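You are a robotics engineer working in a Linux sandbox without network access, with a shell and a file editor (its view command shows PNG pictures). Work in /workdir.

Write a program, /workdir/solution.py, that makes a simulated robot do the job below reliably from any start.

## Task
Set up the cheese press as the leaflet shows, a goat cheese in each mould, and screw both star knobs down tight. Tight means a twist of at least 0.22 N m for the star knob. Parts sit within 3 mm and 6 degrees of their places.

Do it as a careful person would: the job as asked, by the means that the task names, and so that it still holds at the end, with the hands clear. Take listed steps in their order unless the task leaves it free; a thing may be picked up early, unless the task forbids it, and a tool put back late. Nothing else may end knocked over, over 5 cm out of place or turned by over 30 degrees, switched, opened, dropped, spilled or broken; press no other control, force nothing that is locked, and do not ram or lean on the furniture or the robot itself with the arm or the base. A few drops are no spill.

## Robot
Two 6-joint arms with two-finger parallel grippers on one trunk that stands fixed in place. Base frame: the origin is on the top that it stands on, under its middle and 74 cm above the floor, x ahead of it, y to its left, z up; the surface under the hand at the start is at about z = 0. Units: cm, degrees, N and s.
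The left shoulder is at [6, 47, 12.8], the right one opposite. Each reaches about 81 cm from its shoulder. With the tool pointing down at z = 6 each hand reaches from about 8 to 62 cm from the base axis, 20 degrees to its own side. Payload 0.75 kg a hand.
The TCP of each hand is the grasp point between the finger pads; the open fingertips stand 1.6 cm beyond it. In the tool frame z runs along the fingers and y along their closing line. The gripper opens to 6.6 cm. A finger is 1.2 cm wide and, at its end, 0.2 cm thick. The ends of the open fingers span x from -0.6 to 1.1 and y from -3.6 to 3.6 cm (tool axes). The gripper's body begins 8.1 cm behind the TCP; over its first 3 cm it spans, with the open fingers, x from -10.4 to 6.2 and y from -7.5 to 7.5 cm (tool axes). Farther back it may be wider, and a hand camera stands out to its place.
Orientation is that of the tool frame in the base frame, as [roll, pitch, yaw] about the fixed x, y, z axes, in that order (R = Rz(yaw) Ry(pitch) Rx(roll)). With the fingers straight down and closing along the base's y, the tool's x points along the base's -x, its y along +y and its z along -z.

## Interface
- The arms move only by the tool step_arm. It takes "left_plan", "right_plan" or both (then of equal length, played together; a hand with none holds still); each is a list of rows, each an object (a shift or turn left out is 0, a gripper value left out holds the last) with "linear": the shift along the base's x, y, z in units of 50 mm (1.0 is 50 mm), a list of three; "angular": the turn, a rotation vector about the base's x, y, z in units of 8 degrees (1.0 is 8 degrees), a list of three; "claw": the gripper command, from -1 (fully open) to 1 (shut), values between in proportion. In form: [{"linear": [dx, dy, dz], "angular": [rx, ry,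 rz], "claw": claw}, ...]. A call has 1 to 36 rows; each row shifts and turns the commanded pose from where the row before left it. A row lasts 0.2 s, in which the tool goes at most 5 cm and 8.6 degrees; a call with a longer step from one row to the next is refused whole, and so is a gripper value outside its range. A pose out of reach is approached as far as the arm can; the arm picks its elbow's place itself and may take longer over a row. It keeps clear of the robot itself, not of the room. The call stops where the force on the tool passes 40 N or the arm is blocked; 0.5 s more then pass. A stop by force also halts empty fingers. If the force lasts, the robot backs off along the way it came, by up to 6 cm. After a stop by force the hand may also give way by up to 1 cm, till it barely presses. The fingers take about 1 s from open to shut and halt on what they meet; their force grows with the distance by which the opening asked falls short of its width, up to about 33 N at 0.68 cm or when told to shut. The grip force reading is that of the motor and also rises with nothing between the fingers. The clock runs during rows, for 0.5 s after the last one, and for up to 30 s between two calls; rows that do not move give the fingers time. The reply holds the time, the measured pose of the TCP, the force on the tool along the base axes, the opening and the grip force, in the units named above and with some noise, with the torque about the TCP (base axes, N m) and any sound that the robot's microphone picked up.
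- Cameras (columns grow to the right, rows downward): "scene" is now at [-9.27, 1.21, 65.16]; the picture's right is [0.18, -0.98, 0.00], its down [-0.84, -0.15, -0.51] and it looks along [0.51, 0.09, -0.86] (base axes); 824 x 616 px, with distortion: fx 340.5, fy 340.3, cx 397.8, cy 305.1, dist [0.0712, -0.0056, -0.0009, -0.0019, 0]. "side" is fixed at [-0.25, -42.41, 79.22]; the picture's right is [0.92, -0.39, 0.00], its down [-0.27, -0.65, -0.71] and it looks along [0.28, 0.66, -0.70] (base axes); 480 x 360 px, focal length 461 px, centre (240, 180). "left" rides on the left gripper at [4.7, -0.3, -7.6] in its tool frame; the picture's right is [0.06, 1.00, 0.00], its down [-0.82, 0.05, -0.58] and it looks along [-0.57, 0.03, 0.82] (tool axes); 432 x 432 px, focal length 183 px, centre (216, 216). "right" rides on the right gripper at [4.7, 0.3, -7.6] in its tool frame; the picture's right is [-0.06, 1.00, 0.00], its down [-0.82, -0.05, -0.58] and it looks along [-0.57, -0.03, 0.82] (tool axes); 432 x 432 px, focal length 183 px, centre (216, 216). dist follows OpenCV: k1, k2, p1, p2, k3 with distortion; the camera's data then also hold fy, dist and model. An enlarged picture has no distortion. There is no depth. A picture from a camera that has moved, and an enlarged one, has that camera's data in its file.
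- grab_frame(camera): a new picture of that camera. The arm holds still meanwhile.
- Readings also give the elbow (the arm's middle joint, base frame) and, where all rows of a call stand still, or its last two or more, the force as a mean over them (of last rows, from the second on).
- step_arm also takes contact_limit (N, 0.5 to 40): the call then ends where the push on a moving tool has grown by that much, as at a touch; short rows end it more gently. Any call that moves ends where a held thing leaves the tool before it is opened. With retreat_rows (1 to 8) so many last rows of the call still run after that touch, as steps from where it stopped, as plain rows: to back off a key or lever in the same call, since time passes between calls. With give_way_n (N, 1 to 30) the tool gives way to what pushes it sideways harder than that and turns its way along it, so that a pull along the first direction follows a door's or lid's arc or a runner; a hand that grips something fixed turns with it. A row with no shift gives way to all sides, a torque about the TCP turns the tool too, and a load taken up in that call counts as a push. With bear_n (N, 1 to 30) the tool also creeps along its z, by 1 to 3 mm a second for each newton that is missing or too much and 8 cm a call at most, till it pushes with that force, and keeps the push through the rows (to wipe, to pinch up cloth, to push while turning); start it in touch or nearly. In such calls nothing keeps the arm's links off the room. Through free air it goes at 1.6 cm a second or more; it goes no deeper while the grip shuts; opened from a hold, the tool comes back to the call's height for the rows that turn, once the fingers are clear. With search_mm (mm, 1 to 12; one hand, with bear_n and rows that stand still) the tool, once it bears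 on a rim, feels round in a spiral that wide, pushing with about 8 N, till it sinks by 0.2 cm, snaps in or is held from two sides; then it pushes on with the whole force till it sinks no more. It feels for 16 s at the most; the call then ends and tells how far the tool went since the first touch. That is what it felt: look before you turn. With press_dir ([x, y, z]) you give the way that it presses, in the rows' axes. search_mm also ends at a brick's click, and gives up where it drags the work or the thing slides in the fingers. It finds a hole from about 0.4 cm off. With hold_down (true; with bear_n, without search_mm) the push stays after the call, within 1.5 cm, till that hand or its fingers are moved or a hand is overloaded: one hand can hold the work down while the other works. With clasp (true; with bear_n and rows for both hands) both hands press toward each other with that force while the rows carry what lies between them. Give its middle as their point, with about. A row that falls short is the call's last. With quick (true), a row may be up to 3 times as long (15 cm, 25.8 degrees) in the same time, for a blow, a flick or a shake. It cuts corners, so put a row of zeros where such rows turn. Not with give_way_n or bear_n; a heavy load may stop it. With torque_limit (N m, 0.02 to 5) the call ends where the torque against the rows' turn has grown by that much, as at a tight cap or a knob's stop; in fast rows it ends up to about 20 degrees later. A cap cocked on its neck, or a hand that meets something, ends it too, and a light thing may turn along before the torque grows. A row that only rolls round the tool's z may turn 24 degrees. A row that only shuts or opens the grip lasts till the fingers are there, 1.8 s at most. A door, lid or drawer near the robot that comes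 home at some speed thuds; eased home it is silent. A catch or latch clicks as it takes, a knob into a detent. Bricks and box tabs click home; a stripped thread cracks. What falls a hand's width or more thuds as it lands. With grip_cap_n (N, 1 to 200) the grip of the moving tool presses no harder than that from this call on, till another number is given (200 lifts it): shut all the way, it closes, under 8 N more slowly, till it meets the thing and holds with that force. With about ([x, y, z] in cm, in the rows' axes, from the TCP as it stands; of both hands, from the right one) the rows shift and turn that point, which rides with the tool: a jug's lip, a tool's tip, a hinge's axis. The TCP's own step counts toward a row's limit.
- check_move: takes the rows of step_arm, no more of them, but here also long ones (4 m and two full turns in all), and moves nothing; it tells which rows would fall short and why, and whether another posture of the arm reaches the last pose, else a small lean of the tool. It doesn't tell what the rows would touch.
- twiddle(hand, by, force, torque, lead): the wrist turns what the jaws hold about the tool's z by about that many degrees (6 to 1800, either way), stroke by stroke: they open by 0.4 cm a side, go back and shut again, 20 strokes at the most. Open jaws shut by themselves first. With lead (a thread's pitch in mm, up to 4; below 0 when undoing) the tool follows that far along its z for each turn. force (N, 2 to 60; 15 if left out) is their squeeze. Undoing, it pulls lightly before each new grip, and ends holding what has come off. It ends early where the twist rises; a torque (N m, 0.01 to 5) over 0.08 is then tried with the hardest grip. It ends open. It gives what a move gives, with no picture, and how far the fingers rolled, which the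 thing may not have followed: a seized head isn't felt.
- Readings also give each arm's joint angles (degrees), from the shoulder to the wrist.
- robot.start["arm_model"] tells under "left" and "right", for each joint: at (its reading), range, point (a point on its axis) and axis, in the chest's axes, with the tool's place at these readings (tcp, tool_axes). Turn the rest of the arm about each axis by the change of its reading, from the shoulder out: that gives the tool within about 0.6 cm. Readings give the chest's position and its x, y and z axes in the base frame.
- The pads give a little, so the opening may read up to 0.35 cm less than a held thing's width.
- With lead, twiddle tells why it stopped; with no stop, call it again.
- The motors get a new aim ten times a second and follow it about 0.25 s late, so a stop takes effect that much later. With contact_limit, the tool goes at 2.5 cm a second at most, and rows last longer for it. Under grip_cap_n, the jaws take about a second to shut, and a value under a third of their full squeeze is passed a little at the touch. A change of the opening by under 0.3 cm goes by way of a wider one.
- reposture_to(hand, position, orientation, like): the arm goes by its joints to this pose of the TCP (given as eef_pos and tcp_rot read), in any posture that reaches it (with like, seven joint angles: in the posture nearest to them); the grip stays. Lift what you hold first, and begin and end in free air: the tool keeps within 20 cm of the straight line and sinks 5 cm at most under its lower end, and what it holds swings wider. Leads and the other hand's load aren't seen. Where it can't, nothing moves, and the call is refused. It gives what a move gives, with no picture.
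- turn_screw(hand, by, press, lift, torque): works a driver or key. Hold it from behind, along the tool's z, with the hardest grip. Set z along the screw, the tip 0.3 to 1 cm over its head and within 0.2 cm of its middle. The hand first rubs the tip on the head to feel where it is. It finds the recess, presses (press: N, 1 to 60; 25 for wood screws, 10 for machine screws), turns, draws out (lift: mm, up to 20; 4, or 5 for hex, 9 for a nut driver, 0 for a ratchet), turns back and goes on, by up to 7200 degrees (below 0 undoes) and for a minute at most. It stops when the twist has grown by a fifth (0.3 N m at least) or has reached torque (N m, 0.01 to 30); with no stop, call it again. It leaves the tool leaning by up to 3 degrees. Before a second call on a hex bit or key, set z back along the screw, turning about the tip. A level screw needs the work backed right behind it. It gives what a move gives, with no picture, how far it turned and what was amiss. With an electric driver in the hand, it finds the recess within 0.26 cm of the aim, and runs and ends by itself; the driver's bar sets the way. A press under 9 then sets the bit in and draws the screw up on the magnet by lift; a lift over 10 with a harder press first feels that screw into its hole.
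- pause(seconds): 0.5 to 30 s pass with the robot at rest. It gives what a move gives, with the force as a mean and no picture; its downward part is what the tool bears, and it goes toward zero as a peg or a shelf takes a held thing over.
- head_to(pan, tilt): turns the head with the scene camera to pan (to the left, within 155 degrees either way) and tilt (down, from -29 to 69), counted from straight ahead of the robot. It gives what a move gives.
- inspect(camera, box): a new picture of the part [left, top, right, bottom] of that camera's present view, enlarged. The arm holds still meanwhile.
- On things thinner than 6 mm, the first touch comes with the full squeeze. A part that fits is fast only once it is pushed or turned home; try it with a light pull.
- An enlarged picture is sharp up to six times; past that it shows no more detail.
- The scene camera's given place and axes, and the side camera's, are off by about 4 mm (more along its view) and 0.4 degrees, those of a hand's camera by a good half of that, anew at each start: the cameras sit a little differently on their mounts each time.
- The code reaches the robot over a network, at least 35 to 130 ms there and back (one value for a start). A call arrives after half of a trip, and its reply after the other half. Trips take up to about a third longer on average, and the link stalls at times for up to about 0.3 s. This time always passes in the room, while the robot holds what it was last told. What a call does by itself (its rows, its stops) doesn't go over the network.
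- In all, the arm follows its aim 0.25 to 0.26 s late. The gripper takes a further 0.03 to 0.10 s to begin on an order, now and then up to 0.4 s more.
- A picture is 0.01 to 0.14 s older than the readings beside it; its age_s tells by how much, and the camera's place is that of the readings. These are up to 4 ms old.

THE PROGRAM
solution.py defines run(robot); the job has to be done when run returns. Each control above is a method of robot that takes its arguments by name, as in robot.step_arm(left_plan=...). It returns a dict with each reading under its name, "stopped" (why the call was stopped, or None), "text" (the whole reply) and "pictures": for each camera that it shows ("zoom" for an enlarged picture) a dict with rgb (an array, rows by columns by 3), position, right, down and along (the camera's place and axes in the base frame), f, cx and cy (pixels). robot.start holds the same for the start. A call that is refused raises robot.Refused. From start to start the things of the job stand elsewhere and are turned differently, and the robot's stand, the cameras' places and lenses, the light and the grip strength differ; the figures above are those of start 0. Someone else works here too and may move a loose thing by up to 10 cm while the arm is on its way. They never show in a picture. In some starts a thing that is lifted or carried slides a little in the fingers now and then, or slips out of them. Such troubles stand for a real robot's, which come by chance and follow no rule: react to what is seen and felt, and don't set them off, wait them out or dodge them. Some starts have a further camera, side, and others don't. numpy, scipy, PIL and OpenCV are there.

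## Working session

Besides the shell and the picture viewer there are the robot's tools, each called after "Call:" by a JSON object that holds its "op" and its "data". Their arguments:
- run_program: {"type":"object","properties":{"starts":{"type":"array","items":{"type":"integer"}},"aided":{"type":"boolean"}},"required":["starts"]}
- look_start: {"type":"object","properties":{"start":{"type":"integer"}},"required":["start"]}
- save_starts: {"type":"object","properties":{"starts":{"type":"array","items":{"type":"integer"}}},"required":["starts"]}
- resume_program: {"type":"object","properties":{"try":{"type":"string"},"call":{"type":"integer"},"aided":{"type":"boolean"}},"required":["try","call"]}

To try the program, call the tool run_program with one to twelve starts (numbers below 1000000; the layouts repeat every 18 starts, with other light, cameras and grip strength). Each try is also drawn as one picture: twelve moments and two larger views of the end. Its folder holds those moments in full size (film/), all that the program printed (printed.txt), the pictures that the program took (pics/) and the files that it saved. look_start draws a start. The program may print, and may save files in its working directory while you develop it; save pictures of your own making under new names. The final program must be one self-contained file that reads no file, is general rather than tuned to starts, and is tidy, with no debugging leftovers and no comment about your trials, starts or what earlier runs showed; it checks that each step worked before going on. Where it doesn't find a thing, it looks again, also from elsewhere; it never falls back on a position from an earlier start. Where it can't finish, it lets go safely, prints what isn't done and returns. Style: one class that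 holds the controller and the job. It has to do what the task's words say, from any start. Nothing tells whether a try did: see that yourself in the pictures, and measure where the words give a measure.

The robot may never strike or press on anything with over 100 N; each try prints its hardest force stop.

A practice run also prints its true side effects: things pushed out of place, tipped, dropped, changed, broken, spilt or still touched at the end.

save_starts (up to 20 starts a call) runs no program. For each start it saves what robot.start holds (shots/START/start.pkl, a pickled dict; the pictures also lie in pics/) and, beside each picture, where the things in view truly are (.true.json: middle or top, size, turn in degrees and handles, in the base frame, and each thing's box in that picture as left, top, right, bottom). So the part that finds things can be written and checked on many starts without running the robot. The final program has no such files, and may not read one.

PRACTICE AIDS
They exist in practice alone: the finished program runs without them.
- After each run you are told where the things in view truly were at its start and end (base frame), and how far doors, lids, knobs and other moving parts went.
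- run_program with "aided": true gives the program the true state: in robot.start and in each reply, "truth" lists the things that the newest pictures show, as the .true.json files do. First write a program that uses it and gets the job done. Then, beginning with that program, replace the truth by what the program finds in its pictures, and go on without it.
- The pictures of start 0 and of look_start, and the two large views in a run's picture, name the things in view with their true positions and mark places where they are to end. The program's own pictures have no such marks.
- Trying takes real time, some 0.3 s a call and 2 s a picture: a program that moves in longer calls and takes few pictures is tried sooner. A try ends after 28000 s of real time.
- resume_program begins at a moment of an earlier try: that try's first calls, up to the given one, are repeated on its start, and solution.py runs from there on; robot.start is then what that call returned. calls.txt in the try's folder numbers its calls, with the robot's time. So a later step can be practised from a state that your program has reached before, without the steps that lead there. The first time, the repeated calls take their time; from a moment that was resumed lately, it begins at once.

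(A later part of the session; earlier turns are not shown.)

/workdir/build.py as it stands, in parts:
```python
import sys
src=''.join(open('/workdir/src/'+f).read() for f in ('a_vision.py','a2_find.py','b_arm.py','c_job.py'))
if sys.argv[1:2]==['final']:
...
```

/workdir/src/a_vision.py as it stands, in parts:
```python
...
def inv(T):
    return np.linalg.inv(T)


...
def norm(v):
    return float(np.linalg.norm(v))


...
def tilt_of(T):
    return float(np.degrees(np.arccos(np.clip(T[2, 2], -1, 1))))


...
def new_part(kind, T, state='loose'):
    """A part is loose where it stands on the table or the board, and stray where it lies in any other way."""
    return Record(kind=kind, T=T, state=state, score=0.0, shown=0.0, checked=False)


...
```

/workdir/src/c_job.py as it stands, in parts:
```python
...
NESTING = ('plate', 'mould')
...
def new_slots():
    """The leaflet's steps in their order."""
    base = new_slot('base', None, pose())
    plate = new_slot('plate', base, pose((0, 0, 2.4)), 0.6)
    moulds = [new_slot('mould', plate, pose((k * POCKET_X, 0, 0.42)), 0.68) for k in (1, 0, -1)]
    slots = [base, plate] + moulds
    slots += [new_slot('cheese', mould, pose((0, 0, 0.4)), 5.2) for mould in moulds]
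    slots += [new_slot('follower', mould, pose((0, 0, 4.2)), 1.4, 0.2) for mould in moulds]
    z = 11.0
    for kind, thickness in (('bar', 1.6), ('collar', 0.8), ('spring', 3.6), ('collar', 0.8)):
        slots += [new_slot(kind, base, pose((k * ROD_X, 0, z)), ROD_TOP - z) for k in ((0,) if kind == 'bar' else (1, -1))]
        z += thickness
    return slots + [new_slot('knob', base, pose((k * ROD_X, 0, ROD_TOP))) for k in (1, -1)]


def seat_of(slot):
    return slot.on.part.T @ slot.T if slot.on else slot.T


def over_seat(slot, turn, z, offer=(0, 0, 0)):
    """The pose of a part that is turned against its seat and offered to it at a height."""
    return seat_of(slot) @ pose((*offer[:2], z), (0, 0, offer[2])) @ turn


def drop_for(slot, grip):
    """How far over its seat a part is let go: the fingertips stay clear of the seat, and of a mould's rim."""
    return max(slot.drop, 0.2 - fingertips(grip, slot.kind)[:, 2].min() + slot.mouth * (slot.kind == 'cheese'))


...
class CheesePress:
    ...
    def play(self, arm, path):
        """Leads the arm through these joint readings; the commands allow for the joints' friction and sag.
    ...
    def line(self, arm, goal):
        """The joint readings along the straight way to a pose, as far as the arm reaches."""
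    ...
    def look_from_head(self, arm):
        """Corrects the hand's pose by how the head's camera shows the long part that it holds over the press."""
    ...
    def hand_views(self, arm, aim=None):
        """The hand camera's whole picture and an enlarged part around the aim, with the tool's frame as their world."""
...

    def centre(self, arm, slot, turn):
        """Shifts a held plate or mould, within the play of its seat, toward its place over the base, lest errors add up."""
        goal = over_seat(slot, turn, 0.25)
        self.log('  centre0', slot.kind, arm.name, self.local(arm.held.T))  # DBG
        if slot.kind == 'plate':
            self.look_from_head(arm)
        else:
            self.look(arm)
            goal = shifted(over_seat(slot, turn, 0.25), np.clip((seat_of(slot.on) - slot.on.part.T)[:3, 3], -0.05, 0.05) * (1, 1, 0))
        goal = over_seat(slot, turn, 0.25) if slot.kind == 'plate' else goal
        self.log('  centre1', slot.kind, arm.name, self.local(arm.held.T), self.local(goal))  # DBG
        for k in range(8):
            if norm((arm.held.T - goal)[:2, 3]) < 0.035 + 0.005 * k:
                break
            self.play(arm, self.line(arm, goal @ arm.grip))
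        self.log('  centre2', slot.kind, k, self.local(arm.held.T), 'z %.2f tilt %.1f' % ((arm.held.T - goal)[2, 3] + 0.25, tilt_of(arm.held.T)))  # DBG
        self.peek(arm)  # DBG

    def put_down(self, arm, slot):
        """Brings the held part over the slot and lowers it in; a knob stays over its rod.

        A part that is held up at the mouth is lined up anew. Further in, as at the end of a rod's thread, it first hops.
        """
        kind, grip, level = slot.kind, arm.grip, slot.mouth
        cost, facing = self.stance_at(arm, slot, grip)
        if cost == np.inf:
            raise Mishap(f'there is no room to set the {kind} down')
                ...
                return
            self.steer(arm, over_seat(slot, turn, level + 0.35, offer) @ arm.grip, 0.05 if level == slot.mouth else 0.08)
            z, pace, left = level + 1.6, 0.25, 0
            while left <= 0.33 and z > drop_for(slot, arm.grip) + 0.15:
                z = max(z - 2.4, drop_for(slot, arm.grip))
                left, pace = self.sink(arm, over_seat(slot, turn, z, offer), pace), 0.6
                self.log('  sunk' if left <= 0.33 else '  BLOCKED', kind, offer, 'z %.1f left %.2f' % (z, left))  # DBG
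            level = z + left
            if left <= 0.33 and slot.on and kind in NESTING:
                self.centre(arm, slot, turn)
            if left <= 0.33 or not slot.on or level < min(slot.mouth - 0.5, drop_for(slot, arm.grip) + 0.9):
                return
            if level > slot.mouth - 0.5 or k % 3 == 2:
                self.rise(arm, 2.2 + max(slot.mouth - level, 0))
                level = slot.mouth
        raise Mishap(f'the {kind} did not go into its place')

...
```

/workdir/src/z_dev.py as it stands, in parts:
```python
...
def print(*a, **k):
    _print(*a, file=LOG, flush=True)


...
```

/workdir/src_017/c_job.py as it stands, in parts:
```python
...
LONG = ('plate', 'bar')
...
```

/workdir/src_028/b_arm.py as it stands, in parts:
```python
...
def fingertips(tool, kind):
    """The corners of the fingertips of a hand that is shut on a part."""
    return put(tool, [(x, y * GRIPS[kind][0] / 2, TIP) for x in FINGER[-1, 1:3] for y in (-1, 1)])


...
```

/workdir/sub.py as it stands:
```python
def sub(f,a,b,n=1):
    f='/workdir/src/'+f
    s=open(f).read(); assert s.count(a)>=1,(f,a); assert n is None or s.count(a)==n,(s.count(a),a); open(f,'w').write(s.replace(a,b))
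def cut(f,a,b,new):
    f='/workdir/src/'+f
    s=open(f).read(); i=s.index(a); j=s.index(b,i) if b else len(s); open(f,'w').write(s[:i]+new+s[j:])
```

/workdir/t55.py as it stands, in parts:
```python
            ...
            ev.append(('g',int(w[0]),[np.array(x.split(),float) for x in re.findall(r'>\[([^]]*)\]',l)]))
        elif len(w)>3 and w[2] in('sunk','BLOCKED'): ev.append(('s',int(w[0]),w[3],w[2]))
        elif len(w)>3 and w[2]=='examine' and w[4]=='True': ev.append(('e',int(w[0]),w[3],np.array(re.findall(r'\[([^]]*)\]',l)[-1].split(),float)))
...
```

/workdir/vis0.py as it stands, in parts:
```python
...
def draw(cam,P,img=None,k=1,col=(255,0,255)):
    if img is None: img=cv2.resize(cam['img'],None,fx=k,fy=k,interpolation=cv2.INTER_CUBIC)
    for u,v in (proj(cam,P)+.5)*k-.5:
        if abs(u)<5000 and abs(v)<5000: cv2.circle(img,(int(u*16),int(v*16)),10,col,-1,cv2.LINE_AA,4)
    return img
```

```bash
cd /workdir; grep -E "press|gauge" runs/029_start217/log.txt | cut -c1-150; ls runs/029_start217/ov | grep -E "050|053"; python3 - <<'EOF'
import cv2,numpy as np
a=[cv2.imread('runs/029_start217/ov/%s.jpg'%n) for n in('0503_0','0530_0')]
print(a[0].shape)
cv2.imwrite('pics/a.png',np.vstack(a))
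EOF
```

```text
   8    7    press [-0.02 -0.03  0.    0.    0.    0.18] [ 0.05  0.07 -0.05 -0.09  0.04  0.02] 0.97 0.85
  10    7    press [-0.    0.01  0.    0.    0.   -0.01] [ 0.02 -0.01  0.    0.01  0.03 -0.  ] 0.98 0.84
  35   37    press [ 0.   -0.    0.    0.    0.    0.01] [-0.    0.01 -0.   -0.01 -0.   -0.01] 0.99 0.84
  38   39    press [ 0.   -0.    0.    0.    0.    0.03] [-0.    0.    0.   -0.01  0.   -0.  ] 0.98 0.79
  52   48    press [-0.  0.  0.  0.  0.  0.] [ 0.  0. -0. -0.  0.  0.] 0.98 0.81
  90   88    press [-0.01  0.01  0.    0.    0.   -0.03] [-0.01  0.01  0.   -0.   -0.01  0.  ] 0.95 0.83
  90   88    gauge pl [-0.13  0.08]>[-0.04  0.03] 0.99/319
 147  137    press [-0.    0.01  0.    0.    0.    0.  ] [-0.01  0.01  0.   -0.   -0.    0.  ] 0.88 0.83
 147  137    gauge pl [-0.01  0.08]>[ 0.12 -0.02] 0.97/246 mo [ 0.05 -0.03]>[ 0.19 -0.15] 0.88/124
 198  182    press [ 0.   -0.    0.    0.    0.    0.01] [ 0. -0.  0. -0.  0. -0.] 0.98 0.82
 198  182    gauge pl [0.07 0.02]>[0.06 0.02] 0.97/129 mo [ 0.17 -0.02]>[ 0.13 -0.05] 0.87/222 mo [ 0.22 -0.08]>[ 0.15 -0.12] 0.85/123
 246  226    press [ 0.   -0.    0.    0.    0.   -0.01] [ 0. -0.  0. -0.  0. -0.] 0.96 0.83
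 246  226    gauge pl [0.03 0.04]>[-0.01  0.01] 0.94/61 mo [ 0.06 -0.03]>[ 0.01 -0.1 ] 0.87/112 mo [ 0.11 -0.01]>[ 0.04 -0.06] 0.91/222 mo [ 0.15 -0.1
 299  274    press [ 0.   -0.    0.    0.    0.    0.02] [ 0.  0.  0. -0.  0. -0.] 0.98 0.84
 299  274    gauge pl [-0.01  0.02]>[0.01 0.02] 0.97/73 mo [ 0.01 -0.1 ]>[ 0.02 -0.09] 0.86/112 mo [ 0.04 -0.06]>[ 0.05 -0.03] 0.92/222 mo [0.1  0.09]
 348  318    press [-0.   -0.01  0.    0.    0.   -0.01] [ 0. -0.  0. -0.  0. -0.] 0.96 0.84
 348  318    gauge pl [-0.01  0.03]>[0.01 0.02] 0.98/98 mo [ 0.04 -0.08]>[ 0.02 -0.08] 0.88/112 mo [-0.05  0.03]>[-0.11  0.02] 0.87/224 mo [0.13 0.14]
 403  371    press [ 0.   -0.    0.    0.    0.    0.01] [ 0.  0.  0. -0.  0. -0.] 0.96 0.86
 403  371    gauge pl [-0.03  0.03]>[0.01 0.02] 0.96/99 mo [ 0.02 -0.02]>[ 0.05 -0.04] 0.87/112 mo [-0.1   0.03]>[-0.11  0.02] 0.87/224 mo [0.09 0.12]
 456  421    press [-0.01  0.    0.    0.    0.    0.  ] [-0. -0.  0.  0.  0. -0.] 0.97 0.87
 456  421    gauge pl [0.01 0.08]>[0.01 0.02] 0.96/94 mo [ 0.05 -0.04]>[ 0.05 -0.04] 0.86/112 mo [-0.11  0.07]>[-0.11  0.02] 0.88/224 mo [0.11 0.13]>[
 503  466    press [ 0.   -0.    0.    0.    0.    0.02] [ 0.  0.  0. -0.  0. -0.] 0.94 0.86
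 503  466    gauge pl [-0.02  0.06]>[-0.    0.02] 0.93/74 mo [0.04 0.01]>[ 0.06 -0.04] 0.87/112 mo [-0.05 -0.01]>[-0.04 -0.07] 0.79/222 mo [0.11 0.12]
 530  497    press [-0.01  0.01  0.    0.    0.   -0.01] [ 0.  0. -0. -0.  0.  0.] 0.91 0.84
 530  497    gauge pl [-0.01  0.02]>[0.11 0.01] 0.95/72 mo [ 0.06 -0.09]>[ 0.18 -0.14] 0.85/107 mo [-0.01 -0.02]>[ 0.09 -0.1 ] 0.77/222 mo [0.1  0.05]
0050_0.jpg
0050_0.pkl
0501_0.jpg
0501_0.pkl
0503_0.jpg
0503_0.pkl
0505_0.jpg
0505_0.pkl
0505_1.jpg
0505_1.pkl
0508_0.jpg
0508_0.pkl
0508_1.jpg
0508_1.pkl
0530_0.jpg
0530_0.pkl
0532_0.jpg
0532_0.pkl
(613, 1648, 3)
```

View /workdir/pics/a.png

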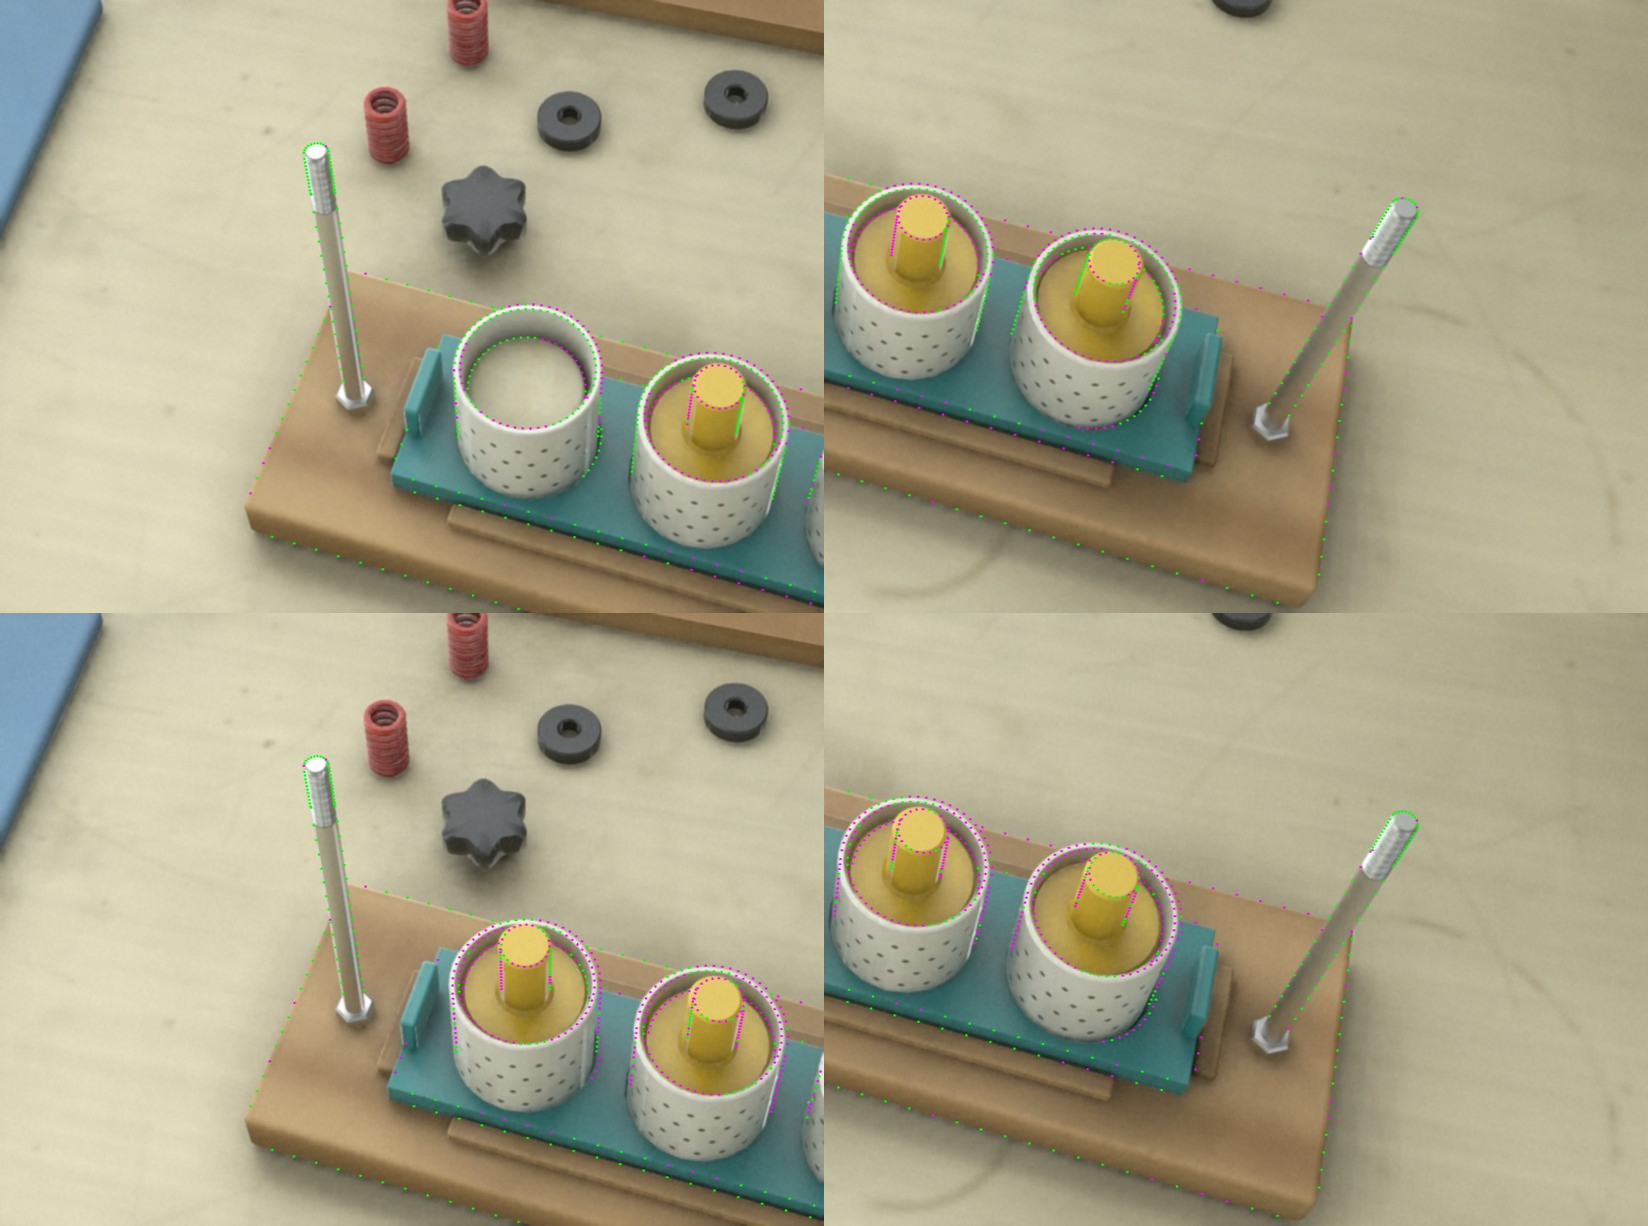

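```bash
cd /workdir; cat > t56.py <<'EOF'
import glob,re,sys,numpy as np
np.set_printoptions(precision=3,suppress=True,linewidth=200)
from collections import defaultdict
A=defaultdict(list);C=[]
for d in sorted(glob.glob(f'runs/{sys.argv[1]}_start*')):
    seq=[];arm='left'
    for l in open(d+'/log.txt'):
        w=l.split()
        if len(w)<3: continue
        if w[2]=='plan': arm=w[5]
        if w[2]=='lower': seq.append((float(w[3]),np.array(re.findall(r'\[([^]]*)\]',l)[0].split(),float)))
        elif w[2] in('sunk',):
            pace='fine' if len(seq)>1 and seq[0][0]-seq[-1][0]<0.27*(len(seq)-1) else 'coarse'
            if arm=='left':
                for i,(z,e) in enumerate(seq): A[w[3],pace,min(i,3)].append(e)
                if pace=='fine': C+= [np.r_[a[1][:3],b[1][:3]] for a,b in zip(seq,seq[1:])]
            seq=[]
        elif w[2]!='in': seq=[]
for k,v in sorted(A.items()): v=np.array(v);print(k,len(v),'mean',v.mean(0)[:3],'sd',v.std(0)[:3],'r>.12 %.2f'%np.mean(np.hypot(v[:,0],v[:,1])>.12))
print(np.corrcoef(np.array(C).T).round(2))
# was the look at the seat useful?
X=[]
for d in sorted(glob.glob(f'runs/{sys.argv[1]}_start*')):
    c={};n=0
    for l in open(d+'/log.txt'):
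        w=l.split()
        if len(w)<4: continue
        if w[2][:6]=='centre' and w[3]=='mould': c[w[2][6]]=np.array(re.findall(r'\[([^]]*)\]',l)[0].split(),float)
        if w[2]=='gauge' and '2' in c and '1' in c:
            P=[(np.array(a.split(),float),np.array(b.split(),float)) for a,b in re.findall(r'mo \[([^]]*)\]>\[([^]]*)\]',l)]
            X.append((c['1']-c['0'],c['2'],P,l)); c={}
import pickle;print(len(X),'look corrections sd',np.std([x[0] for x in X],0),'mean',np.mean([x[0] for x in X],0))
EOF
python3 t56.py 029; cat > t57.py <<'EOF'
import glob,re,sys,numpy as np
np.set_printoptions(precision=3,suppress=True,linewidth=200)
S={}
for d in sorted(glob.glob(f'runs/{sys.argv[1]}_start*')):
    done={'plate':0,'mould':0,'cheese':0,'follower':0};st={}
    for l in open(d+'/log.txt'):
        w=l.split()
        if len(w)<5: continue
        if w[2]=='examine' and w[4]=='True' and w[3] in done: done[w[3]]+=1
        if w[2]=='gauge':
            g=np.array([x.split() for x in re.findall(r'>\[([^]]*)\]',l)],float)
            key=0 if not done['mould'] else 1 if len(g)==4 and not done['cheese'] else 2 if done['cheese']>=3 and not done['follower'] else 3 if done['follower']>=3 else None
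            if key is not None: st[key]=g
    for k,g in st.items(): S.setdefault(k,[]).append(g)
    print(d[-3:],*[np.linalg.norm(st[k],axis=1).round(2) for k in sorted(st)])
for k,v in sorted(S.items()):
    v=np.array([g for g in v if len(g)==len(v[0])]);print(['plate','moulds','cheeses','followers'][k],'plate mean',v[:,0].mean(0),'sd',v[:,0].std(0),*(['| mould mean',v[:,1:].reshape(-1,2).mean(0),'sd',v[:,1:].reshape(-1,2).std(0),'rms %.3f'%np.sqrt((v[:,1:]**2).sum(2).mean())] if k else []))
EOF
python3 t57.py 029
```

```text
('cheese', 'coarse', 0) 34 mean [-0.016  0.034 -0.122] sd [0.077 0.074 0.085] r>.12 0.29
('cheese', 'coarse', 1) 34 mean [-0.01   0.019 -0.131] sd [0.053 0.06  0.084] r>.12 0.15
('cheese', 'coarse', 2) 12 mean [ 0.004  0.062 -0.192] sd [0.04  0.075 0.101] r>.12 0.42
('cheese', 'fine', 0) 38 mean [ 0.008 -0.002 -0.019] sd [0.07  0.068 0.124] r>.12 0.26
('cheese', 'fine', 1) 38 mean [-0.013  0.019 -0.047] sd [0.064 0.053 0.107] r>.12 0.13
('cheese', 'fine', 2) 38 mean [-0.008  0.008 -0.065] sd [0.047 0.06  0.09 ] r>.12 0.08
('cheese', 'fine', 3) 80 mean [-0.009  0.03  -0.118] sd [0.066 0.062 0.108] r>.12 0.17
('follower', 'coarse', 0) 34 mean [-0.022  0.023 -0.1  ] sd [0.057 0.053 0.095] r>.12 0.12
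('follower', 'coarse', 1) 2 mean [-0.03  -0.05   0.015] sd [0.01  0.02  0.025] r>.12 0.00
('follower', 'fine', 0) 37 mean [ 0.021 -0.009  0.005] sd [0.047 0.064 0.123] r>.12 0.16
('follower', 'fine', 1) 37 mean [-0.006  0.008 -0.069] sd [0.052 0.061 0.092] r>.12 0.14
('follower', 'fine', 2) 36 mean [-0.001  0.011 -0.089] sd [0.039 0.046 0.08 ] r>.12 0.03
('follower', 'fine', 3) 76 mean [-0.009  0.028 -0.116] sd [0.044 0.057 0.1  ] r>.12 0.08
('mould', 'fine', 0) 36 mean [-0.001  0.022 -0.02 ] sd [0.063 0.067 0.114] r>.12 0.22
('mould', 'fine', 1) 36 mean [ 0.004  0.011 -0.051] sd [0.054 0.055 0.101] r>.12 0.11
('mould', 'fine', 2) 36 mean [ 0.006  0.005 -0.067] sd [0.049 0.055 0.097] r>.12 0.06
('mould', 'fine', 3) 39 mean [-0.023  0.008 -0.066] sd [0.052 0.048 0.063] r>.12 0.05
('plate', 'fine', 0) 5 mean [0.024 0.012 0.018] sd [0.029 0.068 0.091] r>.12 0.00
('plate', 'fine', 1) 5 mean [ 0.02   0.038 -0.112] sd [0.057 0.023 0.106] r>.12 0.20
('plate', 'fine', 2) 5 mean [ 0.008  0.04  -0.136] sd [0.018 0.033 0.041] r>.12 0.00
('plate', 'fine', 3) 5 mean [ 0.02   0.016 -0.016] sd [0.014 0.034 0.061] r>.12 0.00
[[ 1.   -0.03  0.24  0.28  0.03  0.07]
 [-0.03  1.   -0.41  0.15  0.25 -0.1 ]
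 [ 0.24 -0.41  1.    0.03 -0.1   0.2 ]
 [ 0.28  0.15  0.03  1.    0.    0.15]
 [ 0.03  0.25 -0.1   0.    1.   -0.42]
 [ 0.07 -0.1   0.2   0.15 -0.42  1.  ]]
36 look corrections sd [0.037 0.037] mean [-0.009  0.008]
212 [0.06] [0.08 0.12 0.08 0.06] [0.1  0.2  0.08 0.2 ] [0.1  0.22 0.09 0.17]
213 [0.1] [0.01 0.01 0.12 0.09] [0.01 0.08 0.15 0.11] [0.02 0.12 0.16 0.2 ]
214 [0.09] [0.1  0.05 0.04 0.18] [0.11 0.1  0.11 0.18] [0.14 0.2  0.17 0.21]
215 [0.04] [0.13 0.12 0.15 0.  ] [0.04 0.12 0.14 0.  ] [0.03 0.15 0.14 0.  ]
216 [0.07] [0.06 0.06 0.04 0.08] [0.01 0.06 0.1  0.14] [0.03 0.17 0.12 0.21]
217 [0.05] [0.01 0.1  0.07 0.14] [0.02 0.06 0.11 0.14] [0.11 0.23 0.13 0.22]
218 [0.03] [0.04 0.18 0.07 0.05] [0.04 0.17 0.09 0.05] [0.05 0.2  0.23 0.06]
219 [0.05] [0.02 0.06 0.08 0.03] [0.01 0.13 0.12 0.08] [0.12 0.22 0.24 0.22]
220 [0.08] [0.03 0.07 0.07 0.13] [0.01 0.14 0.14 0.19] [0.07 0.22 0.11 0.26]
221 [0.09] [0.   0.02 0.14 0.17] [0.02 0.14 0.17 0.08] [0.04 0.13 0.23 0.09]
222 [0.11] [0.08 0.   0.12 0.02] [0.08 0.13 0.14 0.26] [0.08 0.12 0.17 0.27]
223 [0.02] [0.01 0.11 0.03 0.05] [0.01 0.18 0.11 0.17] [0.05 0.22 0.09 0.17]
plate plate mean [-0.012 -0.015] sd [0.036 0.058]
moulds plate mean [ 0.029 -0.014] sd [0.038 0.039] | mould mean [ 0.017 -0.051] sd [0.062 0.049] rms 0.096
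cheeses plate mean [0.034 0.011] sd [0.038 0.013] | mould mean [ 0.078 -0.027] sd [0.076 0.077] rms 0.136
followers plate mean [0.061 0.012] sd [0.042 0.028] | mould mean [ 0.119 -0.07 ] sd [0.08  0.086] rms 0.181
```

```bash
cd /workdir; for r in 024 026 029; do echo $r $(cat runs/${r}_start*/log.txt | grep -c "BLOCKED follower") $(cat runs/${r}_start*/log.txt | grep -c "examine follower True") cheese $(cat runs/${r}_start*/log.txt | grep -c "BLOCKED cheese") mould $(cat runs/${r}_start*/log.txt | grep -c "BLOCKED mould"); done; grep -h MISHAP runs/029_start*/log.txt | cut -c1-100
cat > e71.py <<'EOF'
from sub import sub,cut
f='c_job.py'
cut(f,'    def centre(self','    def put_down(self','''    def centre(self, arm, slot, turn):
        """Shifts the held part, within the play of its seat, toward its place over the base, lest the errors add up."""
        if slot.kind in LONG:
            self.look_from_head(arm)
        goal = over_seat(slot, turn, drop_for(slot, arm.grip) + 0.15)
        goal[:2, 3] -= np.clip(drift_of(slot.on), -0.06, 0.06)
        self.log('  centre1', slot.kind, arm.name, self.local(arm.held.T), self.local(goal))  # DBG
        for k in range(8):
            if norm((arm.held.T - goal)[:3, 3] * (1, 1, 0.2)) < 0.04 + 0.005 * k:
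                break
            self.play(arm, self.line(arm, goal @ arm.grip))
        self.log('  centre2', slot.kind, k, self.local(arm.held.T), 'z %.2f tilt %.1f' % ((arm.held.T - goal)[2, 3], tilt_of(arm.held.T)))  # DBG
        self.draw(self.hand_views(arm), [new_part(slot.kind, inv(arm.grip))]) if slot.kind == 'cheese' else None  # DBG

''')
sub(f,"slot.on and kind in NESTING:","slot.on and kind in (*NESTING, 'cheese'):")
sub(f,"1.4, 0.2) for mould","1.4, 0.55) for mould")
sub(f,"0.2 - fingertips(grip, slot.kind)[:, 2].min() + slot.mouth * (slot.kind == 'cheese'))","0.2 - fingertips(grip, slot.kind)[:, 2].min() + (slot.mouth + 0.2) * (slot.kind == 'cheese'))")
sub(f,'''def over_seat(slot''','''def drift_of(slot):
    """How far the part in a slot stands, along x and y, from its place over the base."""
    return (slot.part.T - seat_of(slot))[:2, 3] + drift_of(slot.on) if slot.on else np.zeros(2)


def over_seat(slot''')
EOF
python3 e71.py; sed -i "s/elif len(w)>3 and w\[2\] in('sunk','BLOCKED'): ev.append(('s',int(w\[0\]),w\[3\],w\[2\]))/elif len(w)>3 and w[2] in('sunk','BLOCKED','centre2'): ev.append(('s',int(w[0])+(w[2]=='centre2'),w[3],w[2]))/" t55.py; python3 build.py bar; timeout 300 python3 mock.py 5 | tail -12;  grep -E "centre|Trace|Error|MISHAP" mock/5/log.txt | cut -c1-220
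```

```text
024 1 30 cheese 0 mould 0
026 10 34 cheese 0 mould 1
029 7 36 cheese 0 mould 0
  61   55 MISHAP the plate has slipped out of the fingers
 367  367 MISHAP the cheese is not where it was
  76   84 MISHAP the mould is not where it was
  62   60 MISHAP the plate does not sit in its place
 504  463 MISHAP the follower has turned in the fingers
 215  204 MISHAP the cheese is not where it was
  mock: set cheese [-0.08  0.1   3.08] 1.7
  mock: pick 6 cheese [0.16 0.01 1.31]
  mock: set cheese [-0.06  0.11  3.2 ] 1.6
  mock: pick 7 cheese [0.15 0.02 1.33]
  mock: set cheese [-0.09  0.06  3.2 ] 1.4
  mock: pick 8 follower [ 0.23 -0.01  1.22]
  mock: set follower [ 0.04 -0.09  0.32] 1.0
  mock: pick 9 follower [0.19 0.01 1.12]
  mock: set follower [ 0.06 -0.02  0.36] 0.7
  mock: pick 10 follower [0.16 0.03 1.09]
  mock: set follower [ 0.06 -0.04  0.44] 0.8
done 362.3999999999953 72.6810085773468
  46   37   centre1 plate right [-0.01  0.  ] [0. 0.]
  46   37   centre2 plate 0 [-0.01  0.  ] z -0.18 tilt 0.1
  86   80   centre1 mould left [-0.07  0.12] [-0.    0.04]
  87   81   centre2 mould 1 [0.01 0.03] z -0.10 tilt 0.1
 122  111   centre1 mould left [-0.07  0.1 ] [-0.    0.03]
 123  112   centre2 mould 1 [0.01 0.04] z -0.05 tilt 0.1
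 158  144   centre1 mould left [-0.06  0.06] [-0.    0.01]
 159  145   centre2 mould 1 [-0.   -0.03] z -0.02 tilt 0.1
 197  179   centre1 cheese left [-0.21  0.11] [-0.    0.01]
 198  180   centre2 cheese 1 [0.   0.01] z -0.05 tilt 0.1
 237  213   centre1 cheese left [-0.17  0.05] [-0.    0.01]
 238  214   centre2 cheese 1 [0.02 0.02] z 0.02 tilt 0.0
 277  247   centre1 cheese left [-0.13  0.12] [-0.   -0.01]
 278  248   centre2 cheese 1 [ 0.   -0.02] z -0.03 tilt 0.0
```

```bash
cd /workdir; f=$(grep -l "plate does not sit" runs/029_start*/log.txt); echo $f; grep "plate does not sit" -B22 -A14 $f | cut -c1-200; f=$(grep -l "follower has turned" runs/029_start*/log.txt); echo $f; grep "follower has turned" -B22 $f | cut -c1-200;  f=$(grep -l "plate has slipped" runs/029_start*/log.txt); echo $f; grep "plate has slipped" -B14 -A8 $f | cut -c1-200
```

```text
runs/029_start218/log.txt
  37   46     in hand [-0.    0.    0.01 -0.03 -0.02 -0.02] 0.97 178
  37   46    look right [-0.05 -0.01  0.01  0.06 -0.11  0.07] [0.79] spr:0.83 che:0.90 mou:0.89 mou:0.59 boa:0.95 bas:0.99
  39   46    press [ 0.   -0.01  0.    0.    0.    0.01] [ 0.    0.01 -0.   -0.    0.    0.  ] 0.96 0.89
  39   46    head [-0.03 -0.06  0.06 -0.03 -0.04  0.02] 0.97 77
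  40   48     steer 1 miss 0.15
  42   48    press [-0.   -0.    0.    0.    0.    0.01] [-0.    0.01 -0.   -0.01 -0.    0.  ] 0.92 0.87
  42   48    head [ 0.09 -0.02 -0.09 -0.02  0.06 -0.03] 1.0 72
  46   52     steer 4 miss 0.07
  47   52       lower 0.64 [ 0.03 -0.05 -0.12 -0.11 -0.19 -0.25] [0.6, 0.8, 2.3]
  48   53       lower 0.43 [-0.02 -0.    0.08  0.07  0.03 -0.11] [0.3, 2.9, 2.9]
  49   54       lower 0.21 [-0.02 -0.08 -0.19 -0.27  0.32  0.25] [-0.5, 0.9, 2.3]
  50   55       lower 0.00 [ 0.06 -0.07 -0.18 -0.03 -0.15  0.2 ] [2.5, 13.5, -0.4]
  52   55     in hand [ 0.02 -0.   -0.07  0.05 -0.16 -0.01] 0.94 309
  52   55   sunk plate (0, 0, 0) z 0.1 left -0.10
  52   55   centre0 plate right [-0.11  0.06]
  54   55    press [ 0.   -0.    0.    0.    0.    0.02] [ 0.    0.01 -0.   -0.01  0.   -0.  ] 0.93 0.86
  54   55    head [-0.    0.02 -0.12 -0.02 -0.01  0.1 ] 0.98 59
  54   55   centre1 plate right [-0.08  0.05] [-0.  0.]
  56   57   centre2 plate 2 [ 0.01 -0.03] z 0.36 tilt 0.0
  58   57   peek [ 0.04 -0.05] 1.0 72
  62   60    look right [ 0.06  0.05  0.19 -0.29  0.29  0.04] [0.67] [-0.    0.04  0.26 -1.13  4.81 -0.14] *pla:0.99 spr:1.00 spr:0.84 che:0.83 mou:0.71 mou:0.62 boa:1.00 bas:0.79
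  62   60   examine plate True free 0.99 dz 0.26 tilt 4.9 seated 0.75 [-0.04  0.07]
  62   60 MISHAP the plate does not sit in its place
Trouble: the plate does not sit in its place.
  67   71    press [-0.02  0.01  0.    0.    0.   -0.04] [ 0.01  0.   -0.   -0.    0.02  0.  ] 0.98 0.85
  67   71 survey {} bas(17.0,5.8):0.85 pla?(17.0,5.9):0.99 bar(45.8,5.4):0.92 boa(34.6,35.6):0.69 mou(15.3,30.3):0.93 mou(27.7,26.5):0.84 mou(37.3,26.1):0.86 che(42.6,36.1):0.99 che(34.6,35.6):0.99 ch
  68   73 ======== checkpoint plate
  68   73 plan plate stray left cost 0.6 [17.02  5.85] yaw -81 [ 0.  0. -1.] 
  71   79 mount left [-0.22 -0.13  0.15  0.    0.    0.  ] 0.89
  72   79    look left [-0.05 -0.36 -0.22  1.85 -4.31  0.78] [0.91] kno:0.88 kno:1.00 fol:0.91 fol:0.98 che:0.92 che:1.00 che:1.00 mou:0.80 mou:0.93 mou:1.00 boa:1.00 bar:0.98 bas:0.81
  74   84     steer 0 miss 0.09
  75   84    look left [ 0.44 -0.07 -0.32  0.04  0.2   0.24] [0.87] [-0.09 -0.03 -0.15  0.24 -0.12 -0.03] *pla:0.99 spr:1.00 bas:0.82
  76   85     steer 1 miss 0.17
  78   85    look left [-0.02  0.07  0.   -0.04 -0.06  0.08] [0.96] [ 0.    0.08  0.08 -0.01 -0.04  0.05] *pla:0.97 bas:0.97
  81   88     steer 3 miss 0.11
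  82   89       lower 1.44 [ 0.03  0.05  0.11 -0.15 -0.32 -0.03] [1.7, -1.6, 4.5]
  83   90       lower 0.96 [-0.01  0.06 -0.15 -0.07 -0.18 -0.09] [-1.7, 1.2, 1.3]
  84   91       lower 0.48 [ 0.02  0.04 -0.    0.02  0.04 -0.21] [-1.1, 0.9, 2.5]
runs/029_start218/log.txt
 476  438       lower 0.00 [-0.11  0.03 -0.17 -0.14  0.16  0.01] [1.6, 0.7, 4.0]
 478  440     steer 2 miss 0.10
 479  442   gripped follower 1.67 18.3
 482  444     in hand [0.07 0.02 0.19 0.06 0.59 0.  ] 0.82 70
 484  444    press [0. 0. 0. 0. 0. 0.] [-0.  0.  0. -0. -0.  0.] 0.94 0.88
 484  444    gauge pl [ 0.04 -0.06]>[ 0.05 -0.04] 0.58/67 mo [ 0.16 -0.05]>[ 0.18 -0.08] 0.91/111 mo [ 0.03 -0.08]>[ 0.04 -0.08] 0.91/222 mo [ 0.05 -0.02]>[ 0.05 -0.02] 0.92/112
 486  451     in hand [ 0.02  0.   -0.06 -0.01 -0.08  0.  ] 0.88 34
 486  451    look left [ 0.01 -0.04 -0.03 -0.16  0.13  0.06] [0.76] col:1.00 col:0.91 kno:0.58 spr:0.83 fol:0.72 che:0.73 che:0.08 mou:0.81 mou:0.98 bar:1.00 pla:0.83 bas:0.73
 488  453     steer 2 miss 0.05
 490  453     in hand [ 0.    0.   -0.03 -0.17 -0.2   0.  ] 0.87 69
 490  453    look left [-0.02  0.02  0.02  0.05  0.06 -0.04] [0.78] col:0.91 col:0.85 kno:0.50 spr:0.83 fol:0.72 che:0.76 che:0.48 mou:0.76 mou:0.86 mou:0.62 pla:0.95 bas:0.75
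 493  457     steer 3 miss 0.03
 494  458       lower 0.89 [ 0.07 -0.02  0.07 -0.35 -0.   -0.02] [3.4, -11.1, 0.1]
 495  458       lower 0.67 [ 0.04  0.   -0.04 -0.06  0.04 -0.04] [-1.0, 1.5, 1.9]
 496  459       lower 0.45 [ 0.02 -0.02  0.02 -0.06  0.05 -0.06] [0.8, -1.4, 2.8]
 497  460       lower 0.22 [-0.11 -0.07  0.06 -0.05 -0.24 -0.08] [0.9, -1.8, 4.3]
 498  461       lower 0.00 [-0.14  0.01 -0.    0.03 -0.21  0.19] [1.1, -2.6, 3.6]
 500  461     in hand [ 0.17  0.04 -1.03  0.01 -7.8  -0.  ] 0.85 69
 500  461   BLOCKED follower (0, 0, 0) z 0.6 left 1.33
 502  463     steer 1 miss 0.11
 504  463     in hand [-0.37 -0.05  0.5  -0.35 -1.25 -0.03] 0.7 67
 504  463    look left [ 0.1  -0.09 -0.08  0.18  0.06  0.15] [0.64] col:0.89 kno:0.48 spr:0.92 spr:0.83 fol:0.74 che:0.55 che:0.84 mou:0.91 mou:0.88 pla:0.82 bas:0.83
 504  463 MISHAP the follower has turned in the fingers
Trouble: the follower has turned in the fingers.
runs/029_start215/log.txt
  45   43    head [-0.03 -0.    0.04  0.03  0.08 -0.04] 0.97 107
  48   46     steer 3 miss 0.07
  49   47       lower 0.67 [-0.12 -0.11 -0.16  0.17  0.22  0.38] [-0.3, 1.3, 2.2]
  50   48       lower 0.45 [-0.05 -0.12 -0.13 -0.12  0.33  0.1 ] [-3.2, -8.6, -1.5]
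  51   49       lower 0.22 [ 0.09 -0.07 -0.11 -0.35  0.04 -0.07] [-3.0, -6.9, -0.8]
  52   50       lower 0.00 [ 0.04  0.08  0.14  0.03 -0.19 -0.11] [2.7, 7.2, -1.5]
  54   50     in hand [ 0.04 -0.01 -0.05 -0.05  0.98 -0.09] 0.96 296
  54   50   BLOCKED plate (0, 0, 0) z 0.1 left 0.36
  57   52     steer 2 miss 0.17
  58   52     in hand [-0.01 -0.    0.03  0.07 -0.04  0.08] 0.96 173
  58   52    look right [ 0.03 -0.   -0.02 -0.02 -0.17 -0.03] [0.76] col:0.98 kno:1.00 spr:0.84 che:0.99 che:0.87 che:1.00 mou:0.58 mou:0.65 boa:0.93 bas:0.87
  60   52    press [-0.01 -0.    0.    0.    0.   -0.02] [ 0.01  0.   -0.   -0.    0.01  0.  ] 0.98 0.88
  60   52    head [-0.02  0.01 -0.04  0.06  0.05 -0.04] 0.96 109
     <61 step_arm: stopped in row 3 (right hand): the held thing left the tool; the commanded pose is now the measured one>
  61   55 MISHAP the plate has slipped out of the fingers
Trouble: the plate has slipped out of the fingers.
  67   65    press [-0.02  0.01  0.    0.    0.   -0.1 ] [ 0.   -0.    0.01 -0.    0.    0.  ] 0.97 0.77
  72   65    stray plate 0.98 [22.26  0.8   4.09] [-0.07  0.01  1.  ]
  72   65 survey {} bas(22.1,0.8):0.77 bar(46.4,4.4):0.98 boa(29.0,35.9):0.75 mou(40.5,25.1):0.82 mou(20.7,21.8):0.88 mou(28.0,26.2):0.83 che(29.0,35.9):1.00 che(37.0,36.2):0.98 che(21.0,35.6):0.97 fo
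  73   84 ======== checkpoint plate
  76   90 mount left [-0.11 -0.04  0.19  0.    0.    0.  ] 0.99
  77   90    look left [-0.83 -0.15 -0.   -0.3   0.31 -1.83] [0.92] col:1.00 kno:0.98 fol:0.95 fol:1.00 che:0.89 che:0.99 che:0.93 mou:0.90 mou:0.99 mou:0.79 boa:1.00 bar:1.00 bas:0.90
  80   96    look left [ 0.34  0.1  -0.34  0.08  0.43  0.19] [0.88] col:0.95 col:1.00 kno:0.68 bas:0.90
  80   96    stray plate 0.99 [22.25  0.82  4.13] [-0.06 -0.    1.  ]
```

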